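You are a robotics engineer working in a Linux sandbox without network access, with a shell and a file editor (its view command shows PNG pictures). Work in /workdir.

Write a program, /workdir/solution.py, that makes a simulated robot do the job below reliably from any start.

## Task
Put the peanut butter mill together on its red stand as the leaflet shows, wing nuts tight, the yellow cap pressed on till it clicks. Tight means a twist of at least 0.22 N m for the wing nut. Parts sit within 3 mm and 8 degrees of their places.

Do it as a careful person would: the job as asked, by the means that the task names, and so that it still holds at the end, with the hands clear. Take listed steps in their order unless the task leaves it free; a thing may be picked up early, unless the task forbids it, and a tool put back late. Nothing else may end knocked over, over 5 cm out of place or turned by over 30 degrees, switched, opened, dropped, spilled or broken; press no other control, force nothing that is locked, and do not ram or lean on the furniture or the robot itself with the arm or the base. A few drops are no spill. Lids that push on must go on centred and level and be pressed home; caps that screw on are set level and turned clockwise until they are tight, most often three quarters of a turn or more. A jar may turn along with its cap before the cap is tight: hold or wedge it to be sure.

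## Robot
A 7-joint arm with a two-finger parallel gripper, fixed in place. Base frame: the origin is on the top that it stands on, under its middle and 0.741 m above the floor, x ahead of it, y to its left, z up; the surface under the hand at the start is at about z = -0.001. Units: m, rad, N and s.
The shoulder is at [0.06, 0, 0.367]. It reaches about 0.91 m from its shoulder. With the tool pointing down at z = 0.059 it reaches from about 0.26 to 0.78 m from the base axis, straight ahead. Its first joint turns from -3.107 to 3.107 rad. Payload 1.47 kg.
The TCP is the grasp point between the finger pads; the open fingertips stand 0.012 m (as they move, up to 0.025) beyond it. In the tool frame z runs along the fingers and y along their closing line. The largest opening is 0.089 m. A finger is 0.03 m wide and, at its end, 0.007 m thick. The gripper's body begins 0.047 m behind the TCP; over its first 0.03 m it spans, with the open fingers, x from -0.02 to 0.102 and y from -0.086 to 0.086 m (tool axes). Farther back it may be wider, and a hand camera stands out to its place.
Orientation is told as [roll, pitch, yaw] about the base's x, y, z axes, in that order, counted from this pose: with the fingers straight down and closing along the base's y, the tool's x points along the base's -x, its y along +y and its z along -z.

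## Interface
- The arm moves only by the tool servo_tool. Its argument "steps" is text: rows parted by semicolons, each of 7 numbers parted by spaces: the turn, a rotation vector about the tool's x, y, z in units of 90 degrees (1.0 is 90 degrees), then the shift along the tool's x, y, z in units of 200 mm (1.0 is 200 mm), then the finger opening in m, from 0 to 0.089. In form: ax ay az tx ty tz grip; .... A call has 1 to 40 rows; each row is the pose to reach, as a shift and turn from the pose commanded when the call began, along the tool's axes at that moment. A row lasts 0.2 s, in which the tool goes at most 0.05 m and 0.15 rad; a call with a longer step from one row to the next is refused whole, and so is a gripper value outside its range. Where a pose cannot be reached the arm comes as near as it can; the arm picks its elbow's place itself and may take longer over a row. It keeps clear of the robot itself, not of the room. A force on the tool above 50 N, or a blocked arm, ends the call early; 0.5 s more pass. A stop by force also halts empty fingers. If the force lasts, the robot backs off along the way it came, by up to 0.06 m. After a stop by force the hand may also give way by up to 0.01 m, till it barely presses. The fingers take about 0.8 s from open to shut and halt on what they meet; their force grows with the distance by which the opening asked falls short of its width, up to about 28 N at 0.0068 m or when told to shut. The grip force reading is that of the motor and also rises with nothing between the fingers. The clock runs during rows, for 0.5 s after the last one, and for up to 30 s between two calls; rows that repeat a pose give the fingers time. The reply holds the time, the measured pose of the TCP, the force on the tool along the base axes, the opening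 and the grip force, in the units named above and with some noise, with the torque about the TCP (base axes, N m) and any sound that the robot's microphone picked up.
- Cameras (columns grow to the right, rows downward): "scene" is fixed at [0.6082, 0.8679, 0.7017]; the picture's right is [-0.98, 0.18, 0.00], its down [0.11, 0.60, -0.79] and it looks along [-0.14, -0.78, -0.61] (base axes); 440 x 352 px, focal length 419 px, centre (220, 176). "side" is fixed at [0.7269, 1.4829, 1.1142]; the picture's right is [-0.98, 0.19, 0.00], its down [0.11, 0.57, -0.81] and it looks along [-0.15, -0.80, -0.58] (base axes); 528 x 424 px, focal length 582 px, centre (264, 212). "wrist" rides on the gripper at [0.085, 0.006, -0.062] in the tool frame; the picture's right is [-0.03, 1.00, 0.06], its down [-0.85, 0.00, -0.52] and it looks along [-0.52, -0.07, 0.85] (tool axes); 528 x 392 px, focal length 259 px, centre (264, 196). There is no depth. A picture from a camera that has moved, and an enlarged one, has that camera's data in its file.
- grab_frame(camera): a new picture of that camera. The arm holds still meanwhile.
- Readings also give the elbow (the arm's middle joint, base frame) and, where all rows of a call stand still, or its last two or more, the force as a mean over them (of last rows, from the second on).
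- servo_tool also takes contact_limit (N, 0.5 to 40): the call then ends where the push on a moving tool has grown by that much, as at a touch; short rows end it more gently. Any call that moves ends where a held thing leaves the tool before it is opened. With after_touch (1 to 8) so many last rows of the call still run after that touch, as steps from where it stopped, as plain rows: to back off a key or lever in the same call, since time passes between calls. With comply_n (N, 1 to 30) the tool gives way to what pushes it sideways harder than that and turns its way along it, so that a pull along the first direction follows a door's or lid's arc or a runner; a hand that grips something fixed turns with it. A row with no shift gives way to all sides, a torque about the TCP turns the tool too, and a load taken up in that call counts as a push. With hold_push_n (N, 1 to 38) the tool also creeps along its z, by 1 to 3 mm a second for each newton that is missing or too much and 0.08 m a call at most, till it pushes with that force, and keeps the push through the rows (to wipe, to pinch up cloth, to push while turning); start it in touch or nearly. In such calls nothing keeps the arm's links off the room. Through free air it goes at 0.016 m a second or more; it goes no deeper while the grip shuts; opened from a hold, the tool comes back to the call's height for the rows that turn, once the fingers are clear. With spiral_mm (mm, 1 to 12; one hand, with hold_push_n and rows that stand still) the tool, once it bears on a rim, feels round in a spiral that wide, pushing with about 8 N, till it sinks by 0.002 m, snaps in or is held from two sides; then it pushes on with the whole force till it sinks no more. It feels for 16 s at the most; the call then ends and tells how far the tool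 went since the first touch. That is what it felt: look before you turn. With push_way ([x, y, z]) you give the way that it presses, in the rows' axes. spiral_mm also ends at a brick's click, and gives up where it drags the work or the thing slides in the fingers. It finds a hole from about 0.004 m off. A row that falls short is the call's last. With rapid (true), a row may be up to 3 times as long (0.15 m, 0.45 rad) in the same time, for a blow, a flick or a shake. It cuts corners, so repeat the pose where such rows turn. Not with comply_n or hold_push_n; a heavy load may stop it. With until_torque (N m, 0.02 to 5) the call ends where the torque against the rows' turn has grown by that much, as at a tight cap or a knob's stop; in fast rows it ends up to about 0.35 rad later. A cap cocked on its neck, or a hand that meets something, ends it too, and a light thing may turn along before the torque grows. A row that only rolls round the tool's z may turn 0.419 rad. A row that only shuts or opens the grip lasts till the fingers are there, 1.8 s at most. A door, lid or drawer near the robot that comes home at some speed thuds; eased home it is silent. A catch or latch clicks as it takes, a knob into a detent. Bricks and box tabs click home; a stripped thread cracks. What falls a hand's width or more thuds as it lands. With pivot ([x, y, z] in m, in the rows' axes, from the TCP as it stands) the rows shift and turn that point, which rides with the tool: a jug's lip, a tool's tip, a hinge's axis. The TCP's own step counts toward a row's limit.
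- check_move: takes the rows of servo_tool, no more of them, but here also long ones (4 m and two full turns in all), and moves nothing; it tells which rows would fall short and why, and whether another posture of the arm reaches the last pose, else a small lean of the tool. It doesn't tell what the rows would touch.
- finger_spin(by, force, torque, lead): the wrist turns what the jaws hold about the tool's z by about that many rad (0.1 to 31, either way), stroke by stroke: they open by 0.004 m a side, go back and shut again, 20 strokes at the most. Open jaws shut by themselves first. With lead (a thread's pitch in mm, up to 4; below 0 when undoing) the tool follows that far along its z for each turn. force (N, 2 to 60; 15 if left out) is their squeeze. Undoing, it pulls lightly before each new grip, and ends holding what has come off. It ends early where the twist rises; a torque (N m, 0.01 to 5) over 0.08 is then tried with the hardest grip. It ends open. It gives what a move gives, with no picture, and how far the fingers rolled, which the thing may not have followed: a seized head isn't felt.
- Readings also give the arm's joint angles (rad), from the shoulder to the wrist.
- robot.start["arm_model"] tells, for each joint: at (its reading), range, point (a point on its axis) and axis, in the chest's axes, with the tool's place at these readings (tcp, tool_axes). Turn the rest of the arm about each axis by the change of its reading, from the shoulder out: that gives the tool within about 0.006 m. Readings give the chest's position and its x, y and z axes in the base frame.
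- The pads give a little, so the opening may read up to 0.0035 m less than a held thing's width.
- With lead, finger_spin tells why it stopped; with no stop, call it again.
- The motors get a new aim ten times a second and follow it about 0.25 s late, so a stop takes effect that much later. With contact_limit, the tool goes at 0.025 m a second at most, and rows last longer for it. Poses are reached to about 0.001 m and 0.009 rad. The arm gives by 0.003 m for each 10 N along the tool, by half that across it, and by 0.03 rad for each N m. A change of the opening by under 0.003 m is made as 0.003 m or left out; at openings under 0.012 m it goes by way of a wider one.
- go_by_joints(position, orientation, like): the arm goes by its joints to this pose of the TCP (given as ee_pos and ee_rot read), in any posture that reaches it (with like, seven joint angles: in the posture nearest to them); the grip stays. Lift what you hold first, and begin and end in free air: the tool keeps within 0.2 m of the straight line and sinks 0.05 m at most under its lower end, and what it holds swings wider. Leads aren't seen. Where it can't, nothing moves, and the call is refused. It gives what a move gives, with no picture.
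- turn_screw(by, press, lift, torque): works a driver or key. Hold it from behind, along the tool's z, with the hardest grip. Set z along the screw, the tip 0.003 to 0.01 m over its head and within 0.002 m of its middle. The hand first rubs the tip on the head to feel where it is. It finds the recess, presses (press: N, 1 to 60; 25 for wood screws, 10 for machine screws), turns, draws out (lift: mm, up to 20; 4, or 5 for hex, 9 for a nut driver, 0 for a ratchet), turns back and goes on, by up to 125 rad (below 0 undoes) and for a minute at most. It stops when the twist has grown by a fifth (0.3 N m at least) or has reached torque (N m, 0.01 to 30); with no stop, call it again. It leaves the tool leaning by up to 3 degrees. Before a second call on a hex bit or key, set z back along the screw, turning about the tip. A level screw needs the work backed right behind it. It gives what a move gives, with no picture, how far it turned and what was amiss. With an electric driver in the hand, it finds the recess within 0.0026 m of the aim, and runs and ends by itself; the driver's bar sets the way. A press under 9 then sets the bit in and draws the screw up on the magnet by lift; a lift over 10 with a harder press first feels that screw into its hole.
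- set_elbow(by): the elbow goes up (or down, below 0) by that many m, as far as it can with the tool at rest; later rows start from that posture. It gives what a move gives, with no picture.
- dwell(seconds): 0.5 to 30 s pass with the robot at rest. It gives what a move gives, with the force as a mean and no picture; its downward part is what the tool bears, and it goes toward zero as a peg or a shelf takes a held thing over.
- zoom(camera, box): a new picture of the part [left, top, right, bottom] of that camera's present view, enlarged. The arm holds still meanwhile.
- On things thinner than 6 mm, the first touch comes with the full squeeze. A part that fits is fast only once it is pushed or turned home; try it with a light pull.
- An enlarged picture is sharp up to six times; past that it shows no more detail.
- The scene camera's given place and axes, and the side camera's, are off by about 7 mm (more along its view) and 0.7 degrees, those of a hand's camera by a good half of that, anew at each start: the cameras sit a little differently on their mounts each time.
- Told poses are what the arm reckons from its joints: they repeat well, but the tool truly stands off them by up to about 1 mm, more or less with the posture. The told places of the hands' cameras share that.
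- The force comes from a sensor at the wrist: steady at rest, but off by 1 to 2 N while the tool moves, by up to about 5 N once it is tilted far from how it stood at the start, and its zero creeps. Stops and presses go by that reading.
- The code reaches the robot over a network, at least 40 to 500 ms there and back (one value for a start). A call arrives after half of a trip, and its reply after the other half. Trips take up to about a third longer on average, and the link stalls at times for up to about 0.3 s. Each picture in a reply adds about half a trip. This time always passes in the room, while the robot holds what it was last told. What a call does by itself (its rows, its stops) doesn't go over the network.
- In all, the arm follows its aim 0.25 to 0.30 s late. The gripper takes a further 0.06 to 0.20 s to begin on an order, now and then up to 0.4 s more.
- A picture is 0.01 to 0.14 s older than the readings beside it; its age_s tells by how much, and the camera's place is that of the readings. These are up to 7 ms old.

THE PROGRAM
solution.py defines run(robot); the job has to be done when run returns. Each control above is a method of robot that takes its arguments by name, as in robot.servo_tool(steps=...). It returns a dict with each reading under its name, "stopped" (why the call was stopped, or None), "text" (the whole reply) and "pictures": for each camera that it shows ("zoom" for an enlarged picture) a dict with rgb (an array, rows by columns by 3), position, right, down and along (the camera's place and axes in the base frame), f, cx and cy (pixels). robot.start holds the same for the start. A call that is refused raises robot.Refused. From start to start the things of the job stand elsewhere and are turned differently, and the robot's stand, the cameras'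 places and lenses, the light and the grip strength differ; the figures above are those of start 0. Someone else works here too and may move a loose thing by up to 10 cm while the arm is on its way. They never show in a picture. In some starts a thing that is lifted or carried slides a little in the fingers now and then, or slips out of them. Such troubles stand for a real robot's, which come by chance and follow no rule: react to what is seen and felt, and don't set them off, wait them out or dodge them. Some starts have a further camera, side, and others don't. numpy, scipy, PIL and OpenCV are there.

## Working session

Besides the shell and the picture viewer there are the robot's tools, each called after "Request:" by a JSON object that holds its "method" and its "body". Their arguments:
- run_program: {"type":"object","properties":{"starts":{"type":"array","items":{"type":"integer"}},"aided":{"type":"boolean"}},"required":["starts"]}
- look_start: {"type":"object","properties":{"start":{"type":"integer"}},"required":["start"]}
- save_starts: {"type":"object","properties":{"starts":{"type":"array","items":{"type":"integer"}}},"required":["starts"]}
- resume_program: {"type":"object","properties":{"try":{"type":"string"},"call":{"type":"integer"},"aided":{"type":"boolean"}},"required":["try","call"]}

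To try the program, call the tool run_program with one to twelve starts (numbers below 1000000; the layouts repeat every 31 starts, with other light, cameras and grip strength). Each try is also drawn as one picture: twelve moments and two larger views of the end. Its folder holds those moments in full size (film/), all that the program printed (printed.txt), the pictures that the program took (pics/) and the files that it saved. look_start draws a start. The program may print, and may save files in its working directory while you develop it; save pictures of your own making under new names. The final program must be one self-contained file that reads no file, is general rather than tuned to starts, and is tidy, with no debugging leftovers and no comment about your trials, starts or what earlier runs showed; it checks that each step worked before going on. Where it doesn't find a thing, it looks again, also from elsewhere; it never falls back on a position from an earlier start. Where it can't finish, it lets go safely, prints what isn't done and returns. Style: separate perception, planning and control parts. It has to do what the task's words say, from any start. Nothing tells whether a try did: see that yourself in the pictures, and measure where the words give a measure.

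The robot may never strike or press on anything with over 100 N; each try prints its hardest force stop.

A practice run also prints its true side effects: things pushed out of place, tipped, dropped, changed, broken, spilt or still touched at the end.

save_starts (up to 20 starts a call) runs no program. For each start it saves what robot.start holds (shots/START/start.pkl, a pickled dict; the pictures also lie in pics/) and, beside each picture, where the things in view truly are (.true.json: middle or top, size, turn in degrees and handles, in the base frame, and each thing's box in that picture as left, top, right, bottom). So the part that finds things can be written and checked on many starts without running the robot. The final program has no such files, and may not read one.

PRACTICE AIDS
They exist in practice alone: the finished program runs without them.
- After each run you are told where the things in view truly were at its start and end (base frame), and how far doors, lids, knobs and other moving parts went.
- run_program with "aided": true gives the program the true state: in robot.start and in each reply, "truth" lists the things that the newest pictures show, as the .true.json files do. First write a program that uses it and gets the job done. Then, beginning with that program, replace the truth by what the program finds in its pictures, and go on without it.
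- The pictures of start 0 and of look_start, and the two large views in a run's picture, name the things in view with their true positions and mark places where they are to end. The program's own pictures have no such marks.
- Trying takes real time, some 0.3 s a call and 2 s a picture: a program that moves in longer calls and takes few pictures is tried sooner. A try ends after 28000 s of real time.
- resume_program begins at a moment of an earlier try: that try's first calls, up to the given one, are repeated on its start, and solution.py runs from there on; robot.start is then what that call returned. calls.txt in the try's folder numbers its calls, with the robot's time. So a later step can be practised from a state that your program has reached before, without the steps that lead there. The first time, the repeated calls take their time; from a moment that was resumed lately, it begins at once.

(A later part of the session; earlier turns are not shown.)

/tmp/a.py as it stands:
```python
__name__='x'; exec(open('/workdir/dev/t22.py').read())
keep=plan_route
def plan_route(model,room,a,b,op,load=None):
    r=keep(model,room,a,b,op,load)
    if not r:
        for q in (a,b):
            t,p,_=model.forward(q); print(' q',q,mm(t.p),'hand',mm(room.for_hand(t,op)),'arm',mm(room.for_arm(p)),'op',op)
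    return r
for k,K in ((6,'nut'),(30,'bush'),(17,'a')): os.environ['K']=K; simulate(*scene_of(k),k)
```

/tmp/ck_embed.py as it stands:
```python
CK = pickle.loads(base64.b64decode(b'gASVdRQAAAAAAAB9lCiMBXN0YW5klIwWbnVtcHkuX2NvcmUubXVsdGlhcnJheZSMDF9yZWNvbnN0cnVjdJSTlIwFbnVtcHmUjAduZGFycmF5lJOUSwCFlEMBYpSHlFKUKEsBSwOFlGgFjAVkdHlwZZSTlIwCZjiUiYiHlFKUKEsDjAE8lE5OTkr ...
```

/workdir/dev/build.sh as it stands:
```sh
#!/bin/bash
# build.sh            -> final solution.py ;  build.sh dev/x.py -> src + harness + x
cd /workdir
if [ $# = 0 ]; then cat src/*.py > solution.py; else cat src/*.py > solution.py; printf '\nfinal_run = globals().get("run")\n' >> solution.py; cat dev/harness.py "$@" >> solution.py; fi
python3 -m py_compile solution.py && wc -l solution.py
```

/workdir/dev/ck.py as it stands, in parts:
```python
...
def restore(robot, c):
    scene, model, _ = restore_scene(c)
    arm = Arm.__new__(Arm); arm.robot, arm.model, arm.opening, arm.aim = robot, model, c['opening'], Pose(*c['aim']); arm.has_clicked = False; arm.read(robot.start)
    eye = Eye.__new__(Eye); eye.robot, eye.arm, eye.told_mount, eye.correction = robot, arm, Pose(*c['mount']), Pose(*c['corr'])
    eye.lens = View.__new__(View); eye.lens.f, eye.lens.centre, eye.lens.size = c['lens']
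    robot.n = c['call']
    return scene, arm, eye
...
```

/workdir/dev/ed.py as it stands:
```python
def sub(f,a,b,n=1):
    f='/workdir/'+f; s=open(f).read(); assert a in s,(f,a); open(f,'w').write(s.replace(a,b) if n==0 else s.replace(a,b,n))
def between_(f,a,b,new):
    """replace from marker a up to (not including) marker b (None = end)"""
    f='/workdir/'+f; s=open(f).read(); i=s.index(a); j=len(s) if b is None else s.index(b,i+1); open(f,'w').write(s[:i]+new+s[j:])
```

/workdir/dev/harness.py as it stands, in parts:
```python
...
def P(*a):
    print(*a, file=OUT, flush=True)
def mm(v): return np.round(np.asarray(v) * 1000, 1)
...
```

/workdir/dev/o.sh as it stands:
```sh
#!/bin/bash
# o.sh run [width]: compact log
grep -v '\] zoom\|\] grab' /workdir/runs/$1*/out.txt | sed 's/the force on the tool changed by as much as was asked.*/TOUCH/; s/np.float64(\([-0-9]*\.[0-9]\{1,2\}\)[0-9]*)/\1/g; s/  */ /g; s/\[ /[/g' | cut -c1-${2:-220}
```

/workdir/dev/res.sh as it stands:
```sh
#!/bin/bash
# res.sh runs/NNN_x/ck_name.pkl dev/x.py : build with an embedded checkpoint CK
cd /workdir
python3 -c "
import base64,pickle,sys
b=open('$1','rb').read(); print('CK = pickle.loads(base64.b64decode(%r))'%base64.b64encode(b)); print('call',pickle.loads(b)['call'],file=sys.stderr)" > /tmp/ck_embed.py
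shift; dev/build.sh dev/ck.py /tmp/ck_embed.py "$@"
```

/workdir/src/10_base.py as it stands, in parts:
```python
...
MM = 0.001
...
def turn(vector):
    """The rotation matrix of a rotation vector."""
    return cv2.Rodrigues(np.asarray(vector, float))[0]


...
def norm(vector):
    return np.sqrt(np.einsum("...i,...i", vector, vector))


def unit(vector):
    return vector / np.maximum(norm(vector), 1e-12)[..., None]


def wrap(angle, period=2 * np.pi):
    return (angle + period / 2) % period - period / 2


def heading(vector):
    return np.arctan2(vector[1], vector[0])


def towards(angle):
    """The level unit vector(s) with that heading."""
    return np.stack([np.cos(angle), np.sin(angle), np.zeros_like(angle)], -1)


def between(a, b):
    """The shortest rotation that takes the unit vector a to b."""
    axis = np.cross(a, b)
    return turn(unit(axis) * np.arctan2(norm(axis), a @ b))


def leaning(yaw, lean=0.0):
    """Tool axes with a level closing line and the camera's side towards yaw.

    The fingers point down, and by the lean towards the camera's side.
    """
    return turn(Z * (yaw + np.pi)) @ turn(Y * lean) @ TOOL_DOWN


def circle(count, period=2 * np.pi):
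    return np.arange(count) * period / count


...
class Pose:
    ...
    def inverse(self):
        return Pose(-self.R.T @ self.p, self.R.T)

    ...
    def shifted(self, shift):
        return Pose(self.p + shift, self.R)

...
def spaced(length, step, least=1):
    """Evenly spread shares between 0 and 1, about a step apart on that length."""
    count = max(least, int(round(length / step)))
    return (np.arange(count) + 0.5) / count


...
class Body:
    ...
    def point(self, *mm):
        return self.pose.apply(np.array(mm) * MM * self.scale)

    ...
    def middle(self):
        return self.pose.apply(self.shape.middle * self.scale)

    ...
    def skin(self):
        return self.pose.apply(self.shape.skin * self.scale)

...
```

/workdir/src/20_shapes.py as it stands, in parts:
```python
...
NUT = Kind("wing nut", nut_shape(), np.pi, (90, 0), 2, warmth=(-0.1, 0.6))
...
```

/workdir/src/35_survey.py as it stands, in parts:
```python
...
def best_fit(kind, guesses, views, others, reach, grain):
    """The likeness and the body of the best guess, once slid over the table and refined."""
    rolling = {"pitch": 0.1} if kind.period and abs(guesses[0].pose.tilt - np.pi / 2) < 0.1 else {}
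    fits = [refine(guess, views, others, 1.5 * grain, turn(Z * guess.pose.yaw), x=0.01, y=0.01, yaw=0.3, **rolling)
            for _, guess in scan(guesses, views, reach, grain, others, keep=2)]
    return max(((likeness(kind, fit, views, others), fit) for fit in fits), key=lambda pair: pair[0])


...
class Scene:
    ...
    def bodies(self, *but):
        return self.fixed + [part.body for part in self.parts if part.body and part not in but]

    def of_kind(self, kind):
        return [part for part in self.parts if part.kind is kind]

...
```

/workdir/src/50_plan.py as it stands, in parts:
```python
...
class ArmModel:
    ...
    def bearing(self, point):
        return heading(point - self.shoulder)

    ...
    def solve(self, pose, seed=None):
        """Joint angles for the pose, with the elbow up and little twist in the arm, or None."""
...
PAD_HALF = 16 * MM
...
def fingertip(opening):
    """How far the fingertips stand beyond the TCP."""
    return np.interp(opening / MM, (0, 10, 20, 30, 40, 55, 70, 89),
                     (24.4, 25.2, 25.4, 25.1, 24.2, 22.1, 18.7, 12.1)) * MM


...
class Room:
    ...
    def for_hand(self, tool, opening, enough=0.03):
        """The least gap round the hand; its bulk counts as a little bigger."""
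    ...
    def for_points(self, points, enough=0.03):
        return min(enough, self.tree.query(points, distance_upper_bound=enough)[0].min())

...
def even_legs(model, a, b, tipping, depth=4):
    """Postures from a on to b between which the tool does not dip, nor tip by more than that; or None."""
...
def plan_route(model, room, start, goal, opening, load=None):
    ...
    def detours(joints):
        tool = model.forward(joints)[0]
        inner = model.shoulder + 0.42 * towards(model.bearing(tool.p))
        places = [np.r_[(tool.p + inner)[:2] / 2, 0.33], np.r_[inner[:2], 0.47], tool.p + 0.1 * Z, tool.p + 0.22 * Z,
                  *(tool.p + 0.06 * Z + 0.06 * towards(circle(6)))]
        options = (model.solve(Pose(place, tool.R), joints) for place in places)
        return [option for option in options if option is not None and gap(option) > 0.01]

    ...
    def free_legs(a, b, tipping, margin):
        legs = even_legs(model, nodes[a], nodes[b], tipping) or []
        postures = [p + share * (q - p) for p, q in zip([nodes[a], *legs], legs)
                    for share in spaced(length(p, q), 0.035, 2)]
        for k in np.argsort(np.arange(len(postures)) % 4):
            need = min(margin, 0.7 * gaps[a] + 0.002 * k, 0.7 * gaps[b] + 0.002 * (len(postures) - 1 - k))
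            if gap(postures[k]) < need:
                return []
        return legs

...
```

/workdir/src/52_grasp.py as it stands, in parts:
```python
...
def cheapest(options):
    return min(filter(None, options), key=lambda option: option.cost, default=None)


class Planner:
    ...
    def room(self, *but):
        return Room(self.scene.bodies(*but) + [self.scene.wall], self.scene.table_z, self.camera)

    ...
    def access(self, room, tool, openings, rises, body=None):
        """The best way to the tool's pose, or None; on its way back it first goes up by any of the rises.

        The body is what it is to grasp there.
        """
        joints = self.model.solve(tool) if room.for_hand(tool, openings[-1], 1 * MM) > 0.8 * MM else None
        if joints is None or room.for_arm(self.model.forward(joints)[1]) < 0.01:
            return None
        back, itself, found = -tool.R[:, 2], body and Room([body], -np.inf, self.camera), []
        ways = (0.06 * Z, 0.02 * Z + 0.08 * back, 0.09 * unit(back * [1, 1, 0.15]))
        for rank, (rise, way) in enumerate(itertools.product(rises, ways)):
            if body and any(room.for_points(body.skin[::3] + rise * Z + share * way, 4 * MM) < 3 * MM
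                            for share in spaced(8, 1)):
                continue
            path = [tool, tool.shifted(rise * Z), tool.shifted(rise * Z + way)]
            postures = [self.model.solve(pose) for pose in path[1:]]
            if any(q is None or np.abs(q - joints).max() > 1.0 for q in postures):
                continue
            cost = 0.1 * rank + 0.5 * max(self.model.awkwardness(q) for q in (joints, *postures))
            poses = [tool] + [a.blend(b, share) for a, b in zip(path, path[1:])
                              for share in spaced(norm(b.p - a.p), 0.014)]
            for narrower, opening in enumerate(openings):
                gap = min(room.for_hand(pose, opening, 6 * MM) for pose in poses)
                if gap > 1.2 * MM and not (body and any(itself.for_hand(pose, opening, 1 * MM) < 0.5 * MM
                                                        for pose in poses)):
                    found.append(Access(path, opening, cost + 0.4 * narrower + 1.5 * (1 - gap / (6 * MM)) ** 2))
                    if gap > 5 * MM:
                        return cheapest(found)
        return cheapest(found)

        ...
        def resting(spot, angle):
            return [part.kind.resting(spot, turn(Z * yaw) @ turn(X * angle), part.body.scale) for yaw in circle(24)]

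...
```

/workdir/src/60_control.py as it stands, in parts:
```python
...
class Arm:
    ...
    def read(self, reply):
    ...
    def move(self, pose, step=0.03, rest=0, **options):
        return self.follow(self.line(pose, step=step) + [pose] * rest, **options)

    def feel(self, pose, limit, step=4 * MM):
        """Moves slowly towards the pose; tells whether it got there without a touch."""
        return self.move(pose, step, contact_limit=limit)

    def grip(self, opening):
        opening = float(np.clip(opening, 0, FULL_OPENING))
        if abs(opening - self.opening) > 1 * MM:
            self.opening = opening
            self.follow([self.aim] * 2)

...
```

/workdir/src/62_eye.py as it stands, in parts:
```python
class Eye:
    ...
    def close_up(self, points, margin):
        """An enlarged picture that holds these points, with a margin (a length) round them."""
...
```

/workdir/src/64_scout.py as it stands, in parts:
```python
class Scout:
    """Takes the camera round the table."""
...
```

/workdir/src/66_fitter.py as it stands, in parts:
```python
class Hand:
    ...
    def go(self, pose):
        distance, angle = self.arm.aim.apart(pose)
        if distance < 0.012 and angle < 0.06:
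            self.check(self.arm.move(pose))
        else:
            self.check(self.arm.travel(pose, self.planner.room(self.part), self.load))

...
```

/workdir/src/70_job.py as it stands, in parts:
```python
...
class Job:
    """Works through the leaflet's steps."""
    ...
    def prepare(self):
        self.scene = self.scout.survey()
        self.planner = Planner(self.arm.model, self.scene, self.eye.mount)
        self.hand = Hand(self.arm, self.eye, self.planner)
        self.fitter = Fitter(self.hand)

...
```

View /workdir/v/a.png

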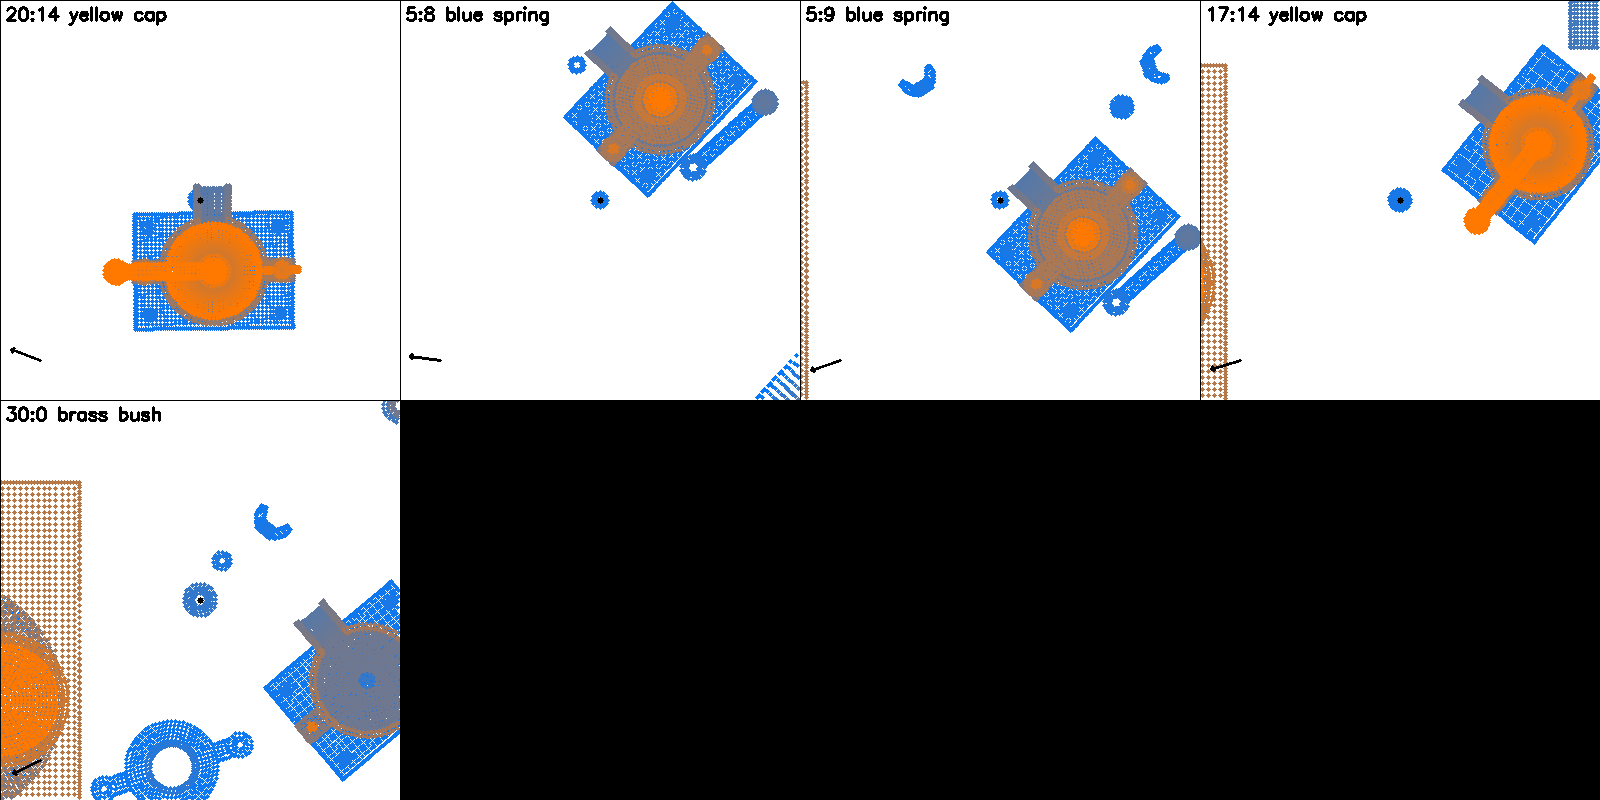

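```bash
cd /workdir && python3 - <<'E'
exec(open('/workdir/dev/ed.py').read())
f='src/50_plan.py'
sub(f,'''        options = (model.solve(Pose(place, tool.R), joints) for place in places)
''','''        options = [model.solve(Pose(place, tool.R), joints) for place in places]
        options.append(model.solve(Pose(places[1], leaning(model.bearing(tool.p), 0.4))))
''')
sub(f,'''        legs = even_legs(model, nodes[a], nodes[b], tipping) or []
''','''        legs = even_legs(model, nodes[a], nodes[b], tipping) or ([nodes[b]] if tipping > 1 else [])
''')
f='src/52_grasp.py'
sub(f,'''        ways = (0.06 * Z, 0.02 * Z + 0.08 * back, 0.09 * unit(back * [1, 1, 0.15]))
''','''        ways = (0.06 * Z, 0.02 * Z + 0.08 * back, 0.09 * unit(back * [1, 1, 0.15]),
                *(0.06 * Z + 0.03 * towards(heading(tool.R[:, 1]) + circle(4))))
''')
sub(f,'''            if body and any(room.for_points(body.skin[::3] + rise * Z + share * way, 4 * MM) < 3 * MM
                            for share in spaced(8, 1)):
                continue
            path = [tool, tool.shifted(rise * Z), tool.shifted(rise * Z + way)]
''','''            path = [tool, tool.shifted(rise * Z), tool.shifted(rise * Z + way)]
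            if found and cheapest(found).cost < 0.1 * rank or room.for_hand(path[-1], openings[-1], 0.013) < 0.012:
                continue
            if body and any(room.for_points(body.skin[::3] + rise * Z + share * way, 4 * MM) < 3 * MM
                            for share in spaced(8, 1)):
                continue
''')
E
python3 /tmp/a.py; dev/build.sh dev/ck.py dev/e13.py
```

```text
6 4 s legs 15 stagings 0 
30 6 s legs 4 stagings 0 
17 20 s legs 28 stagings 0 
2293 solution.py
```

Request:
{"method": "run_program", "body": {"starts": [67,51,79,92,62,53], "aided": true}}

```text
start 67: the program ran to its end; ended at 660 s after 478 calls; force stops 0; side effects: none; picture: runs/025_start67/film.png
truly, at the start (base frame, m): brass bush middle [0.533, -0.084, 0.012], turned -3.0 degrees; white thrust ring middle [0.588, 0.061, 0.001], turned -162.0 degrees; mill spindle middle [0.612, 0.195, 0.077], turned 60.0 degrees; toothed grinding plate middle [0.819, 0.201, 0.007], turned 147.0 degrees; feed worm middle [0.36, -0.094, 0.028], turned -177.0 degrees; red upper plate middle [0.232, -0.056, 0.009], turned 57.0 degrees; black spacer middle [0.398, -0.246, 0.006], turned -142.0 degrees; blue spring middle [0.354, -0.035, 0.005], turned 105.0 degrees; black spacer middle [0.304, 0.179, 0.006], turned 120.0 degrees; blue spring middle [0.331, 0.1, 0.005], turned 160.0 degrees; steel hopper middle [0.68, 0.344, 0.025], turned 103.0 degrees; mill crank middle [0.483, 0.03, 0.025], turned 42.0 degrees; wing nut middle [0.485, 0.234, 0.005], turned 108.0 degrees; wing nut middle [0.251, 0.217, 0.005], turned -148.0 degrees; yellow end cap middle [0.453, 0.193, 0.005], turned -62.0 degrees; leaflet middle [0.684, -0.191, 0.13], turned -133.0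 degrees
truly, at the end (base frame, m): brass bush middle [0.413, 0.067, 0.053], turned 29.0 degrees; white thrust ring middle [0.413, 0.067, 0.072], turned -115.0 degrees; mill spindle middle [0.413, 0.067, 0.117], turned 48.0 degrees; toothed grinding plate middle [0.414, 0.068, 0.09], turned -132.0 degrees; feed worm middle [0.414, 0.067, 0.131], turned -133.0 degrees; red upper plate middle [0.413, 0.066, 0.102], turned 47.0 degrees; black spacer middle [0.46, 0.117, 0.082], turned -50.0 degrees; blue spring middle [0.459, 0.118, 0.106], turned 41.0 degrees; black spacer middle [0.366, 0.017, 0.082], turned -43.0 degrees; blue spring middle [0.331, 0.1, 0.005], turned 160.0 degrees; steel hopper middle [0.68, 0.344, 0.025], turned 103.0 degrees; mill crank middle [0.483, 0.03, 0.025], turned 42.0 degrees; wing nut middle [0.485, 0.234, 0.005], turned 108.0 degrees; wing nut middle [0.251, 0.217, 0.005], turned -148.0 degrees; yellow end cap middle [0.453, 0.193, 0.005], turned -62.0 degrees
[224] Setback: there is no way to take the blue spring.
[278] Setback: the blue spring does not go down to its seat.
[386] Setback: there is no way to take the blue spring.
[404] Setback: there is no way to take the blue spring.
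[422] Setback: there is no way to take the blue spring.
[440] Setback: there is no way to take the blue spring.
[458] Setback: there is no way to take the blue spring.
[476] Setback: there is no way to take the blue spring.
[477] Not done: blue spring, wing nut, wing nut, hopper, crank, yellow cap
[477] calls 477 real 711 cpu 125 sim 659.4

start 51: the program ran to its end; ended at 1044 s after 551 calls; force stops 0; side effects: none; picture: runs/025_start51/film.png
truly, at the start (base frame, m): brass bush middle [0.56, -0.273, 0.007], turned -79.0 degrees; white thrust ring middle [0.346, -0.091, -0.004], turned -14.0 degrees; mill spindle middle [0.664, -0.176, 0.073], turned -39.0 degrees; toothed grinding plate middle [0.833, -0.164, 0.002], turned -37.0 degrees; feed worm middle [0.621, -0.256, 0.023], turned 159.0 degrees; red upper plate middle [0.209, -0.272, 0.004], turned 168.0 degrees; black spacer middle [0.673, -0.311, 0.001], turned 13.0 degrees; blue spring middle [0.109, -0.313, 0.0], turned -17.0 degrees; black spacer middle [0.409, -0.03, 0.001], turned -85.0 degrees; blue spring middle [0.212, -0.123, 0.0], turned 156.0 degrees; steel hopper middle [0.699, -0.506, 0.02], turned 125.0 degrees; mill crank middle [0.207, -0.354, 0.02], turned -160.0 degrees; wing nut middle [0.373, -0.401, 0.0], turned -116.0 degrees; wing nut middle [0.518, -0.329, 0.0], turned -30.0 degrees; yellow end cap middle [0.403, -0.129, 0.0], turned 117.0 degrees; spindle block middle [0.664, -0.176, 0.011], turned -176.0 degrees
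truly, at the end (base frame, m): brass bush middle [0.417, -0.23, 0.049], turned -78.0 degrees; white thrust ring middle [0.417, -0.23, 0.067], turned -42.0 degrees; mill spindle middle [0.416, -0.23, 0.113], turned -60.0 degrees; toothed grinding plate middle [0.417, -0.23, 0.086], turned -120.0 degrees; feed worm middle [0.416, -0.23, 0.127], turned 180.0 degrees; red upper plate middle [0.418, -0.23, 0.098], turned 2.0 degrees; black spacer middle [0.486, -0.228, 0.077], turned 43.0 degrees; blue spring middle [0.348, -0.232, 0.102], turned -13.0 degrees; black spacer middle [0.349, -0.232, 0.077], turned 113.0 degrees; blue spring middle [0.485, -0.228, 0.102], turned -156.0 degrees; steel hopper middle [0.417, -0.231, 0.128], turned 157.0 degrees; mill crank middle [0.365, -0.23, 0.184], turned 179.0 degrees; wing nut middle [0.349, -0.232, 0.12], turned -152.0 degrees; wing nut middle [0.486, -0.228, 0.12], turned 14.0 degrees; yellow end cap middle [0.415, -0.23, 0.187], turned -28.0 degrees; spindle block middle [0.664, -0.176, 0.011], turned -176.0 degrees
[544] The mill is put together.
[544] calls 544 real 1054 cpu 87 sim 1043.7

start 79: the program ran to its end; ended at 1051 s after 544 calls; force stops 0; side effects: none; picture: runs/025_start79/film.png
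truly, at the start (base frame, m): brass bush middle [0.448, 0.415, 0.008], turned 122.0 degrees; white thrust ring middle [0.571, 0.072, -0.003], turned -151.0 degrees; mill spindle middle [0.518, 0.271, 0.075], turned 13.0 degrees; toothed grinding plate middle [0.626, 0.142, 0.004], turned 135.0 degrees; feed worm middle [0.643, 0.394, 0.025], turned -27.0 degrees; red upper plate middle [0.371, 0.255, 0.006], turned -140.0 degrees; black spacer middle [0.379, 0.401, 0.002], turned 65.0 degrees; blue spring middle [0.431, -0.179, 0.001], turned 106.0 degrees; black spacer middle [0.434, -0.04, 0.002], turned -22.0 degrees; blue spring middle [0.276, 0.061, 0.001], turned -126.0 degrees; steel hopper middle [0.719, 0.188, 0.022], turned 112.0 degrees; mill crank middle [0.339, -0.053, 0.022], turned 152.0 degrees; wing nut middle [0.616, 0.526, 0.002], turned 63.0 degrees; wing nut middle [0.6, 0.354, 0.002], turned -171.0 degrees; yellow end cap middle [0.312, 0.083, 0.001], turned -165.0 degrees; spindle block middle [0.518, 0.271, 0.013], turned -139.0 degrees
truly, at the end (base frame, m): brass bush middle [0.456, 0.137, 0.05], turned 99.0 degrees; white thrust ring middle [0.456, 0.136, 0.069], turned -128.0 degrees; mill spindle middle [0.456, 0.136, 0.115], turned -10.0 degrees; toothed grinding plate middle [0.457, 0.136, 0.088], turned 50.0 degrees; feed worm middle [0.456, 0.136, 0.129], turned -70.0 degrees; red upper plate middle [0.457, 0.137, 0.1], turned -128.0 degrees; black spacer middle [0.414, 0.082, 0.079], turned -90.0 degrees; black spacer middle [0.499, 0.19, 0.079], turned 29.0 degrees; blue spring middle [0.498, 0.19, 0.104], turned -105.0 degrees; steel hopper middle [0.457, 0.136, 0.13], turned 104.0 degrees; mill crank middle [0.423,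 0.098, 0.186], turned -130.0 degrees; wing nut middle [0.498, 0.19, 0.122], turned -76.0 degrees; wing nut middle [0.414, 0.082, 0.122], turned 97.0 degrees; yellow end cap middle [0.456, 0.136, 0.19], turned -98.0 degrees; spindle block middle [0.518, 0.271, 0.013], turned -139.0 degrees
[260] Setback: the wing nut slipped out of the fingers.
[286] Setback: the wing nut is not between the fingers.
[288] Setback: the wing nut is not where it was.
[318] Setback: the wing nut is not between the fingers.
[321] Setback: the wing nut is not where it was.
[543] The mill is put together.
[543] calls 543 real 989 cpu 114 sim 1050.8

start 92: the program ran to its end; ended at 1082 s after 590 calls; force stops 0; side effects: none; picture: runs/025_start92/film.png
truly, at the start (base frame, m): brass bush middle [0.258, 0.1, 0.007], turned -150.0 degrees; white thrust ring middle [0.574, 0.354, -0.004], turned -145.0 degrees; mill spindle middle [0.588, 0.232, 0.076], turned -106.0 degrees; toothed grinding plate middle [0.555, 0.081, 0.002], turned -34.0 degrees; feed worm middle [0.458, 0.294, 0.024], turned 44.0 degrees; red upper plate middle [0.23, -0.067, 0.004], turned -162.0 degrees; black spacer middle [0.28, 0.139, 0.001], turned -105.0 degrees; blue spring middle [0.311, -0.227, 0.0], turned 133.0 degrees; black spacer middle [0.175, -0.196, 0.001], turned 88.0 degrees; blue spring middle [0.468, -0.089, 0.0], turned -178.0 degrees; steel hopper middle [0.685, 0.114, 0.021], turned 53.0 degrees; mill crank middle [0.274, -0.257, 0.022], turned -41.0 degrees; wing nut middle [0.486, 0.14, 0.0], turned 31.0 degrees; wing nut middle [0.328, 0.175, 0.0], turned 140.0 degrees; yellow end cap middle [0.414, -0.141, 0.0], turned -165.0 degrees; leaflet middle [0.583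, -0.31, 0.12], turned -135.0 degrees
truly, at the end (base frame, m): brass bush middle [0.416, 0.022, 0.051], turned 175.0 degrees; white thrust ring middle [0.416, 0.022, 0.07], turned 180.0 degrees; mill spindle middle [0.416, 0.022, 0.118], turned -141.0 degrees; toothed grinding plate middle [0.417, 0.022, 0.09], turned 99.0 degrees; feed worm middle [0.416, 0.022, 0.133], turned 38.0 degrees; red upper plate middle [0.416, 0.023, 0.102], turned -140.0 degrees; black spacer middle [0.361, -0.024, 0.081], turned 99.0 degrees; blue spring middle [0.361, -0.024, 0.107], turned 170.0 degrees; black spacer middle [0.47, 0.069, 0.081], turned -172.0 degrees; blue spring middle [0.471, 0.069, 0.106], turned -150.0 degrees; steel hopper middle [0.685, 0.114, 0.021], turned 53.0 degrees; mill crank middle [0.274, -0.257, 0.022], turned -41.0 degrees; wing nut middle [0.399, 0.32, -0.001], turned 132.0 degrees; wing nut middle [0.47, 0.068, 0.125], turned 39.0 degrees; yellow end cap middle [0.414, -0.141, 0.0], turned -165.0 degrees; spindle block middle [0.588, 0.232, 0.012], turned -142.0 degrees
[318] Setback: the blue spring does not go down to its seat.
[456] Setback: the wing nut is not between the fingers.
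[465] Setback: the wing nut is not between the fingers.
[467] Setback: the wing nut is not where it was.
[501] Setback: the wing nut has tipped between the fingers.
[530] Setback: the wing nut has tipped between the fingers.
[577] Setback: the wing nut does not go down to its seat.
[590] Not done: wing nut, hopper, crank, yellow cap
[590] calls 590 real 975 cpu 129 sim 1081.9

start 62: the program ran to its end; ended at 979 s after 775 calls; force stops 0; side effects: none; picture: runs/025_start62/film.png
truly, at the start (base frame, m): brass bush middle [0.414, 0.214, 0.015], turned -131.0 degrees; white thrust ring middle [0.542, -0.11, 0.003], turned -157.0 degrees; mill spindle middle [0.582, 0.249, 0.083], turned -179.0 degrees; toothed grinding plate middle [0.684, 0.03, 0.01], turned -133.0 degrees; feed worm middle [0.719, -0.057, 0.032], turned 64.0 degrees; red upper plate middle [0.346, -0.1, 0.012], turned -142.0 degrees; black spacer middle [0.376, 0.066, 0.008], turned -21.0 degrees; blue spring middle [0.209, 0.132, 0.007], turned -70.0 degrees; black spacer middle [0.293, 0.222, 0.008], turned 24.0 degrees; blue spring middle [0.248, -0.05, 0.007], turned -171.0 degrees; steel hopper middle [0.842, 0.166, 0.028], turned -73.0 degrees; mill crank middle [0.448, -0.192, 0.029], turned -68.0 degrees; wing nut middle [0.526, 0.332, 0.008], turned -48.0 degrees; wing nut middle [0.152, -0.044, 0.008], turned -130.0 degrees; yellow end cap middle [0.501, 0.406, 0.007], turned -36.0 degrees; leaflet middle [0.673, -0.272, 0.13], turned -141.0 degrees
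truly, at the end (base frame, m): brass bush middle [0.489, 0.037, 0.058], turned -152.0 degrees; white thrust ring middle [0.489, 0.038, 0.077], turned -103.0 degrees; mill spindle middle [0.489, 0.037, 0.124], turned 159.0 degrees; toothed grinding plate middle [0.489, 0.037, 0.096], turned 158.0 degrees; feed worm middle [0.489, 0.037, 0.138], turned 98.0 degrees; red upper plate middle [0.489, 0.038, 0.108], turned -141.0 degrees; black spacer middle [0.435, -0.008, 0.087], turned -149.0 degrees; blue spring middle [0.435, -0.008, 0.113], turned -104.0 degrees; black spacer middle [0.545, 0.082, 0.087], turned 17.0 degrees; blue spring middle [0.544, 0.082, 0.113], turned -118.0 degrees; steel hopper middle [0.842, 0.166, 0.028], turned -73.0 degrees; mill crank middle [0.448, -0.192, 0.029], turned -68.0 degrees; wing nut middle [0.544, 0.082, 0.131], turned 31.0 degrees; wing nut middle [0.285, -0.437, 0.007], turned 160.0 degrees; yellow end cap middle [0.501, 0.406, 0.007], turned -36.0 degrees
[160] Setback: the black spacer is not between the fingers.
[162] Setback: the black spacer is not where it was.
[308] Setback: the wing nut is not between the fingers.
[310] Setback: the wing nut is not where it was.
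[474] Setback: the wing nut is not to be seen.
[534] Setback: the wing nut is not to be seen.
[594] Setback: the wing nut is not to be seen.
[654] Setback: the wing nut is not to be seen.
[714] Setback: the wing nut is not to be seen.
[774] Setback: the wing nut is not to be seen.
[775] Not done: wing nut, hopper, crank, yellow cap
[775] calls 775 real 1015 cpu 203 sim 979.3

start 53: the program ran to its end; ended at 1142 s after 660 calls; force stops 0; side effects: none; picture: runs/025_start53/film.png
truly, at the start (base frame, m): brass bush middle [0.414, 0.195, 0.011], turned 132.0 degrees; white thrust ring middle [0.691, 0.126, 0.0], turned 58.0 degrees; mill spindle middle [0.713, 0.344, 0.079], turned 158.0 degrees; toothed grinding plate middle [0.642, 0.478, 0.006], turned 164.0 degrees; feed worm middle [0.847, 0.289, 0.028], turned 40.0 degrees; red upper plate middle [0.309, 0.242, 0.009], turned -131.0 degrees; black spacer middle [0.498, 0.345, 0.005], turned -48.0 degrees; blue spring middle [0.566, 0.299, 0.004], turned -16.0 degrees; black spacer middle [0.507, -0.029, 0.005], turned -84.0 degrees; blue spring middle [0.283, -0.134, 0.004], turned -138.0 degrees; steel hopper middle [0.833, 0.193, 0.025], turned -35.0 degrees; mill crank middle [0.663, 0.007, 0.025], turned 49.0 degrees; wing nut middle [0.441, -0.124, 0.005], turned 40.0 degrees; wing nut middle [0.349, -0.105, 0.005], turned 40.0 degrees; yellow end cap middle [0.639, 0.275, 0.004], turned 119.0 degrees
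truly, at the end (base frame, m): brass bush middle [0.532, 0.139, 0.054], turned 115.0 degrees; white thrust ring middle [0.532, 0.138, 0.073], turned 102.0 degrees; mill spindle middle [0.532, 0.138, 0.119], turned 165.0 degrees; toothed grinding plate middle [0.532, 0.139, 0.092], turned -135.0 degrees; feed worm middle [0.532, 0.139, 0.134], turned 105.0 degrees; red upper plate middle [0.532, 0.139, 0.104], turned -137.0 degrees; black spacer middle [0.48, 0.09, 0.083], turned 81.0 degrees; blue spring middle [0.481, 0.091, 0.108], turned -63.0 degrees; black spacer middle [0.583, 0.186, 0.083], turned -34.0 degrees; blue spring middle [0.583, 0.186, 0.108], turned -98.0 degrees; steel hopper middle [0.532, 0.139, 0.134], turned -16.0 degrees; mill crank middle [0.495, 0.102, 0.192], turned -135.0 degrees; wing nut middle [0.481, 0.091, 0.126], turned -155.0 degrees; wing nut middle [0.582, 0.186, 0.126], turned 64.0 degrees; yellow end cap middle [0.531, 0.138, 0.195], turned 102.0 degrees
[191] Setback: the black spacer slipped out of the fingers.
[286] Setback: the upper plate does not go down to its seat.
[578] Setback: the hopper slipped out of the fingers.
[659] The mill is put together.
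[659] calls 659 real 1160 cpu 96 sim 1141.5
```

```bash
cd /workdir && cat > dev/w.sh <<'E'
#!/bin/bash
# w.sh run a b [width]: log between calls a and b
/workdir/dev/o.sh $1 ${4:-180} | awk -v a=$2 -v b=$3 '/^ \[[0-9]+\]/{n=substr($1,2)+0} n>=a&&n<=b' | sed "s/{'contact_limit': \([0-9.]*\)}/cl\1/; s/ M \[[^]]*\]//; s/; the commanded.*//"
E
chmod +x dev/w.sh; dev/w.sh 025_start62 152 162; echo; dev/w.sh 025_start62 300 310; echo; dev/w.sh 025_start92 448 467;  echo; dev/w.sh 025_start79 252 288 | grep -v go_by; dev/w.sh 025_start79 306 321
```

```text
 [152] servo t234 [488.4 36.5 344.7] F [0.3 -0.6 0.1] w 33.1 0.1 
 [153] go_by t237 [399. 120.8 157.2] F [0.1 -0.8 0.2] w 33.1 0.1 
 [154] go_by t238 [369. 68.2 97.3] F [0.2 -0.1 0. ] w 33.1 0.1 
refit True [0.3 0.4 0. ] [0. 0. -0.] [0.88 1. ] d[0.9 0.5 0.3] yaw -21.0 tilt 0
take [l0.00 y137 c0.5 > l0.00 y29 c0.3 =0.9] w18
 [156] servo t240 [369.8 68.4 52.3] F [0.7 -0.7 0.3] w 33.1 0.0 
 [157] servo t241 cl5 [369.1 69. 26.9] F [0.3 -0.5 0.1] w 33.1 0.1 
 [158] servo t243 [369.2 69.2 26.9] F [0.1 -0.6 0.4] w 0.0 21.2 
 [159] servo t244 [369.2 69.2 26.9] F [0. -0.6 0.4] w 34.0 0.0 
 [160] servo t246 [368.5 69. 97.7] F [0.3 -0.6 -0.1] w 34.0 0.1 
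PRINT Setback: the black spacer is not between the fingers.
===== 5 black spacer call 160
 [161] servo t249 [368.8 69.2 97.3] F [0.5 -0.4 -0.1] w 34.0 0.0 
refit False [0. 0. 0.] [0. 0. 0.] [0.06 1. ] d[-40.1 44.5 0.3] yaw -22.0 tilt 0
PRINT Setback: the black spacer is not where it was.
===== 5 black spacer call 162

 [300] go_by t473 [311.7 -395.2 96.1] F [-0.1 -0.4 -0.1] w 53.3 0.1 
refit True [-1.1 -0.4 -0. ] [15.1 13.7 -5.3] [0.81 1. ] d[0. -1.4 -0.2] yaw 130.0 tilt 90
 [302] go_by t475 [311.6 -396.6 94.6] F [0. -0.3 0. ] w 53.3 0.0 
refit True [-0.1 -0. -0. ] [-0.1 -0.1 -0.1] [0.81 1. ] d[0.1 -1.4 -0.2] yaw 130.0 tilt 90
take [l0.00 y97 c0.0 > l1.57 y-82 c0.1 =1.3] w38
 [304] servo t476 [311.7 -396.7 50.3] F [-0.2 -0.3 0.1] w 53.3 0.1 
 [305] servo t478 cl5 [311.6 -396.6 24.5] F [0.1 -0.3 0.3] w 53.3 0.0 
 [306] servo t480 [312. -397. 25.8] F [0.9 -0.5 3.1] w 15.1 28.3 
 [307] servo t482 [311.7 -396.4 24.9] F [0.4 -0.5 -0.3] w 53.3 0.2 
 [308] servo t483 [311.2 -395.7 94.5] F [-0.3 -0.3 -0.4] w 53.3 0.1 
PRINT Setback: the wing nut is not between the fingers.
===== 10 wing nut call 308
 [309] servo t484 [311.8 -396.5 94.9] F [-0.1 -0.4 -0.3] w 53.3 0.0 
refit False [0. 0. 0.] [0. 0. 0.] [0.07 1. ] d[-22.9 -37.4 -0.2] yaw 160.0 tilt 121
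PRINT Setback: the wing nut is not where it was.
===== 10 wing nut call 310

 [448] go_by t860 [414.6 312.1 89.6] F [1.3 -0.6 0.1] w 53.7 0.1 
refit True [-2.1 -0.9 -0. ] [10. -16.9 1.1] [0.85 1. ] d[0.4 -0.8 -0.8] yaw -149.0 tilt 90
 [450] servo t862 [411.9 310.8 89. ] F [1.4 -0.3 -0.2] w 53.7 0.0 
refit True [0.2 -0.1 0. ] [-0.3 0.4 -0.1] [0.84 1. ] d[0.1 -0.7 -0.8] yaw -149.0 tilt 90
take [l-0.00 y79 c0.0 > l1.57 y112 c0.5 =1.9] w38
 [452] servo t864 [412.6 311.1 43.6] F [1.2 -0.1 -0.2] w 53.7 0.1 
 [453] servo t866 cl5 [412.2 310.6 19. ] F [1.4 -0.3 0. ] w 53.7 0.0 
 [454] servo t868 [414.8 312.6 24.2] F [2.4 0. 8.8] w 25.3 27.4 
 [455] servo t870 [414.3 312.4 24.3] F [1.1 -0.2 0. ] w 53.9 0.1 
 [456] servo t872 [410.3 308.9 82.4] F [1.3 -0.8 -0.1] w 53.9 0.1 
PRINT Setback: the wing nut is not between the fingers.
===== 11 wing nut call 456
 [457] servo t873 [413.8 311.6 89.9] F [1.3 -0.7 -0.1] w 53.9 0.0 
refit True [-0.7 1. -0. ] [0.1 -0.1 5.2] [0.85 1. ] d[-0.3 -1.2 -0.8] yaw -143.0 tilt 90
 [459] go_by t875 [410.7 310.7 88.6] F [1.5 -0.5 -0.2] w 53.9 0.1 
refit True [-0.1 -0. -0. ] [0.1 -0.1 0.1] [0.85 1. ] d[-0.2 -1.1 -0.8] yaw -143.0 tilt 90
take [l0.00 y84 c0.0 > l1.57 y111 c0.5 =1.8] w38
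 [461] servo t877 [410.4 311.6 43.8] F [1.4 -0.6 0. ] w 53.9 0.0 
 [462] servo t879 cl5 [410.2 311.2 18.6] F [0.9 -0.7 0. ] w 53.9 0.0 
 [463] servo t880 [412.4 312.9 25.1] F [0. -1.6 13.2] w 24.9 28.4 
 [464] servo t883 [412.8 313.3 26.7] F [1.4 -0.2 -0.4] w 53.7 0.1 
 [465] servo t884 [407.4 307.6 79.9] F [0.8 -0.3 -0.5] w 53.7 0.0 
PRINT Setback: the wing nut is not between the fingers.
===== 11 wing nut call 465
 [466] servo t886 [410.2 311.8 89.7] F [1. -0.2 -0.1] w 53.7 0.0 
refit False [0. 0. 0.] [0. 0. 0.] [0.02 1. ] d[-3.2 11.9 -1.8] yaw -110.0 tilt 121
PRINT Setback: the wing nut is not where it was.
===== 11 wing nut call 467
SEARCH

 [252] servo t458 [411.4 87.9 229.1] F [-0.2 -0.3 0.1] w 51.8 0.1 
refit True [-0. 0.7 0. ] [0.3 -2.3 0.5] [0.86 1. ] d[0.4 -0.2 0.2] yaw -171.0 tilt 90
take [l-0.00 y65 c0.0 > l1.57 y-110 c0.0 =0.5] w38
 [256] servo t464 [596.3 357.6 44.9] F [-0.3 0.1 -0.2] w 51.8 0.0 
 [257] servo t466 cl5 [598.3 358. 20.2] F [0. 0. 0.] w 51.8 0.1 
 [258] servo t469 [598.3 358.5 20.5] F [-0.1 -0.2 0.6] w 36.5 22.4 
 [259] servo t471 [595.1 358.3 90.2] F [0. 0. 0.1] w 36.5 23.2 
PRINT Setback: the wing nut slipped out of the fingers.
===== 10 wing nut call 260
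 [261] servo t476 [604.6 303.3 146.4] F [-0.3 -0.1 0.1] w 51.8 0.0 
refit True [0.8 0.4 -0. ] [-0.3 0.1 -0.1] [0.87 1. ] d[-0.3 -0.3 0.2] yaw 63.0 tilt 90
take [l0.40 y-43 c0.2 > l0.40 y81 c0.0 =2.7] w38
 [264] servo t480 [620.4 526.2 49.7] F [-0.2 -0.3 0.2] w 51.8 0.0 
 [265] servo t482 cl5 [620.1 525.9 24.8] F [-0.2 -0.2 0.2] w 51.8 0.0 
 [266] servo t484 [620.1 526. 24.9] F [-0.2 -0.2 0.4] w 35.8 23.2 
 [267] servo t486 [620.6 526.4 94. ] F [-0.3 -0.1 0.5] w 35.8 23.0 
 [270] servo t493 [363.8 364.4 40. ] F [-0.4 0.1 0. ] w 35.8 23.2 
 [271] servo t495 [363.8 364.4 40.1] F [-0.2 0.2 0. ] w 35.8 22.8 
 [272] servo t498 cl2.5 [364.6 364.8 24.2] F [-0.3 0.3 0.6] w 13.1 22.7 stopped in row 11: TOUCH
 [273] servo t500 [364.6 364.7 24.1] F [-0.4 -0.1 0.1] w 43.2 0.1 
 [274] servo t501 [364. 363.6 100.2] F [-0.4 -0.2 -0.1] w 43.2 0.1 
 [275] servo t503 [363.9 364.1 99.8] F [-0.2 -0.1 -0.1] w 51.8 0.1 
refit True [-0.4 4. -0.1] [-0.5 -11. -41.5] [0.85 1. ] d[1. 0.5 -0.8] yaw 155.0 tilt 90
refit True [1. 0.5 0. ] [-4.3 -8.6 1.3] [0.86 1. ] d[0.3 -0.1 -0.8] yaw 155.0 tilt 90
 [280] servo t510 [375.8 369.8 90. ] F [-0.1 -0.1 0.2] w 51.8 0.0 
refit True [-0.2 0. 0. ] [-0.1 -0.2 -0.1] [0.86 1. ] d[0.4 -0.1 -0.8] yaw 155.0 tilt 90
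take [l-0.00 y14 c0.0 > l1.56 y-88 c0.1 =1.4] w38
 [282] servo t512 [375.7 369.6 45.3] F [0.1 -0.3 0.2] w 51.8 0.1 
 [283] servo t514 cl5 [375.8 369. 19.9] F [-0.5 0.1 0.2] w 51.8 0.0 
 [284] servo t516 [375.5 372.5 25.4] F [-2.7 0.8 9.5] w 15.4 22.8 
 [285] servo t518 [375.3 372.8 25.3] F [-0.6 -0.2 0.2] w 51.8 0.0 
 [286] servo t519 [375.4 365.8 84.6] F [-0.3 -0.1 0.2] w 51.8 0.0 
PRINT Setback: the wing nut is not between the fingers.
===== 10 wing nut call 286
 [287] servo t521 [375.1 369.6 89.9] F [-0.2 0.2 0.3] w 51.8 0.2 
refit False [0. 0. 0.] [0. 0. 0.] [0.11 1. ] d[-7.6 -17.1 2.2] yaw 92.0 tilt 0
PRINT Setback: the wing nut is not where it was.
===== 10 wing nut call 288
SEARCH
 [308] servo t547 [564.1 216.7 292.2] F [-0.2 -0.1 0.2] w 43.2 0.0 
 [309] go_by t549 [588.7 286.1 89.5] F [-0.6 -0.3 -0.2] w 43.2 0.1 
refit True [0.8 -1. -0. ] [-4.6 -9.1 0.1] [0.87 1. ] d[0.3 1.6 -0.8] yaw 154.0 tilt 90
 [311] servo t552 [589. 285.8 89.8] F [-0.4 -0.3 0.2] w 52.5 0.1 
 [312] go_by t556 [592.1 289.6 92.7] F [-0.2 0. 0.3] w 52.5 0.0 
refit True [-0.3 1.8 -0. ] [-0.1 -0.2 1.2] [0.82 1. ] d[0.4 -0.1 -0.8] yaw 154.0 tilt 90
take [l0.20 y36 c0.4 > l-1.37 y-79 c0.0 =2.8] w38
 [314] servo t558 [592.5 292. 48.1] F [0. -0.1 0.4] w 52.5 0.1 
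 [315] servo t560 cl5 [591.9 291.7 22.4] F [0. -0.2 0.2] w 52.5 0.0 
 [316] servo t562 [593.8 294.6 28.3] F [-0.6 1.2 7.1] w 15.4 22.5 
 [317] servo t564 [593.6 294.3 28.3] F [-0.1 -0.3 0.3] w 52.5 0.0 
 [318] servo t566 [590.3 289.3 87.1] F [0.1 -0.1 -0.1] w 52.5 0.1 
PRINT Setback: the wing nut is not between the fingers.
===== 10 wing nut call 318
 [319] servo t568 [591. 290. 87.1] F [-0.2 -0.1 0.3] w 43.2 0.1 
 [320] go_by t573 [590.2 286. 90.5] F [-0.3 -0.1 -0.1] w 43.2 0.1 
refit False [0. 0. 0.] [0. 0. 0.] [0.08 1. ] d[11.4 19.9 2.2] yaw -144.0 tilt 0
PRINT Setback: the wing nut is not where it was.
===== 10 wing nut call 321
```

```bash
cd /workdir && grep -h -A14 'take.*w38' runs/025_start5[13]/out.txt runs/019*/out.txt | grep '^take.*w38\|^refit' | cut -c1-110 | head -30; cat > dev/e14.py <<'E'
RESTS = {'up': np.eye(3), 'flat': turn(X*np.pi/2), 'r+': turn(X*np.pi/2)@turn(Z*.35), 'r-': turn(X*np.pi/2)@turn(-Z*.35), 'c': turn(X*np.radians(121))}
def setup(robot):
    job = Job.__new__(Job); job.scene, job.arm, job.eye = restore(robot, CK); job.scout = Scout(job.arm, job.eye); job.placed = {}; job.hand = None
    job.scout.survey = lambda: job.scene; job.prepare(); return job
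def nut_state(robot, job, part, near):
    arm, sc = job.arm, job.scene
    robot.grab_frame(camera='wrist'); t = min((t for t in robot.truth if t['name'] == 'wing nut'), key=lambda t: norm(t['centre'] - near))
    c = np.r_[t['centre'][:2], sc.table_z]; arm.move(Pose(c + .1*Z, leaning(arm.model.bearing(c)))); v = job.eye.close_up(c + .008*Z, .035); res = []
    for name, R in RESTS.items():
        g = [NUT.resting(c, turn(Z*np.radians(t['yaw'] + d))@R, sc.scale) for d in (0, 180)]
        res.append((*best_fit(NUT, g, [v], sc.bodies(part), 6*MM, 1*MM), name))
    s, b, name = max(res, key=lambda r: r[0]); part.body = b; roll = np.arcsin(b.pose.R[2, 0])
    P('STATE', name, round(s, 2), 'roll', round(np.degrees(roll)), 'true tilt', t['tilt'], 'size', t['size'], t.get('foot_top_z')); return name[0] if name[0] in 'uc' else 'r' if abs(roll) > .15 else 'f'
def tool_at(sc, p, axes, width, clear=1.5*MM, ahead=0):
    tip = p + ahead*axes[:, 0]; low = tip[2] - PAD_HALF*abs(axes[2, 0]); tip = tip + axes[:, 2]*(sc.table_z + clear - low)/axes[2, 2]
    return Pose(tip - fingertip(width)*axes[:, 2], axes)
def pick(arm, g, opening):
    arm.grip(opening); arm.move(g.shifted(.04*Z)); arm.move(g, .01, rest=2); arm.grip(0); P('PICK w', mm(arm.width), 'F', arm.force); t = arm.tool; arm.move(g.shifted(.04*Z), .015); return t
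def main(robot):
    job = setup(robot); arm, sc = job.arm, job.scene
    part = max(sc.of_kind(NUT), key=lambda p: p.body.middle[0]); home = np.r_[.45, -.2, sc.table_z]; job.hand.go(Pose(part.body.middle + .1*Z, leaning(0))); near = part.body.middle
    rng = np.random.default_rng(1)
    for k in range(N):
        st = nut_state(robot, job, part, near); b = part.body; br = arm.model.bearing(b.middle); near = home
        if st in 'fcu':
            yaw = br + wrap(b.pose.yaw + np.pi/2 - br, np.pi); t = pick(arm, tool_at(sc, b.point(0, 0, 16), leaning(yaw), .036), .052)
            R = turn(Z*(br - yaw + b.pose.yaw))@RESTS['flat'] if st != 'u' else b.pose.R
            end = NUT.resting(home, R, sc.scale).pose @ b.pose.inverse() @ t
            if st == 'u': end = Pose(home + .07*Z, leaning(br, 1.0)); arm.move(end); arm.grip(.05); P('DROPPED')
            else: arm.move(end.shifted(.02*Z)); arm.feel(end.shifted(-.004*Z), 2, 1.5*MM); P('G1 DOWN', st, mm(arm.width), mm(arm.tool.p - end.p)); arm.grip(.044)
        else:
            roll = np.arcsin(b.pose.R[2, 0]); low = -np.sign(roll)*b.pose.R[:, 0]
            if MODE(k) == 'level':
                yaw = br + wrap(heading(low) - br, np.pi); t = pick(arm, tool_at(sc, b.point(0, 0, 10.8), leaning(yaw), .021), .036)
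                R = turn(Z*(br - yaw))@b.pose.R@turn(-Z*roll*np.sign(b.pose.R[2, 1]))
            else:
                yaw = heading(-low); t = pick(arm, tool_at(sc, b.point(0, 0, 10.8), leaning(yaw, -.15), .021), .036)
                R = turn(Z*(br - yaw))@between(low, -Z)@b.pose.R
            end = NUT.resting(home, R, sc.scale).pose @ b.pose.inverse() @ t; P('END lean', np.arctan2(end.R[2, 0], -end.R[2, 2]), 'gap', mm(job.planner.room(part).for_hand(end, .021)))
            arm.move(end.shifted(.03*Z)); arm.feel(end.shifted(-.004*Z), 2, 1.5*MM); P('G2 DOWN', MODE(k), mm(arm.width), mm(arm.tool.p - end.p)); arm.grip(.03 if MODE(k) == 'level' else .089)
        arm.move(arm.aim.shifted(.08*Z))
E
echo "N=14; MODE=lambda k: 'level' if k<8 else 'stand'" > /tmp/m.py; dev/res.sh runs/025_start53/ck_0.pkl dev/e14.py /tmp/m.py
```

```text
take [l-0.00 y-84 c0.0 > l1.57 y-93 c0.0 =0.5] w38
take [l-0.00 y-153 c0.2 > l1.57 y119 c0.2 =1.0] w38
take [l-0.20 y-29 c0.0 > l1.37 y-67 c0.1 =0.7] w38
take [l-0.20 y-31 c0.0 > l1.37 y94 c0.1 =0.8] w38
2280 solution.pycall 56
```

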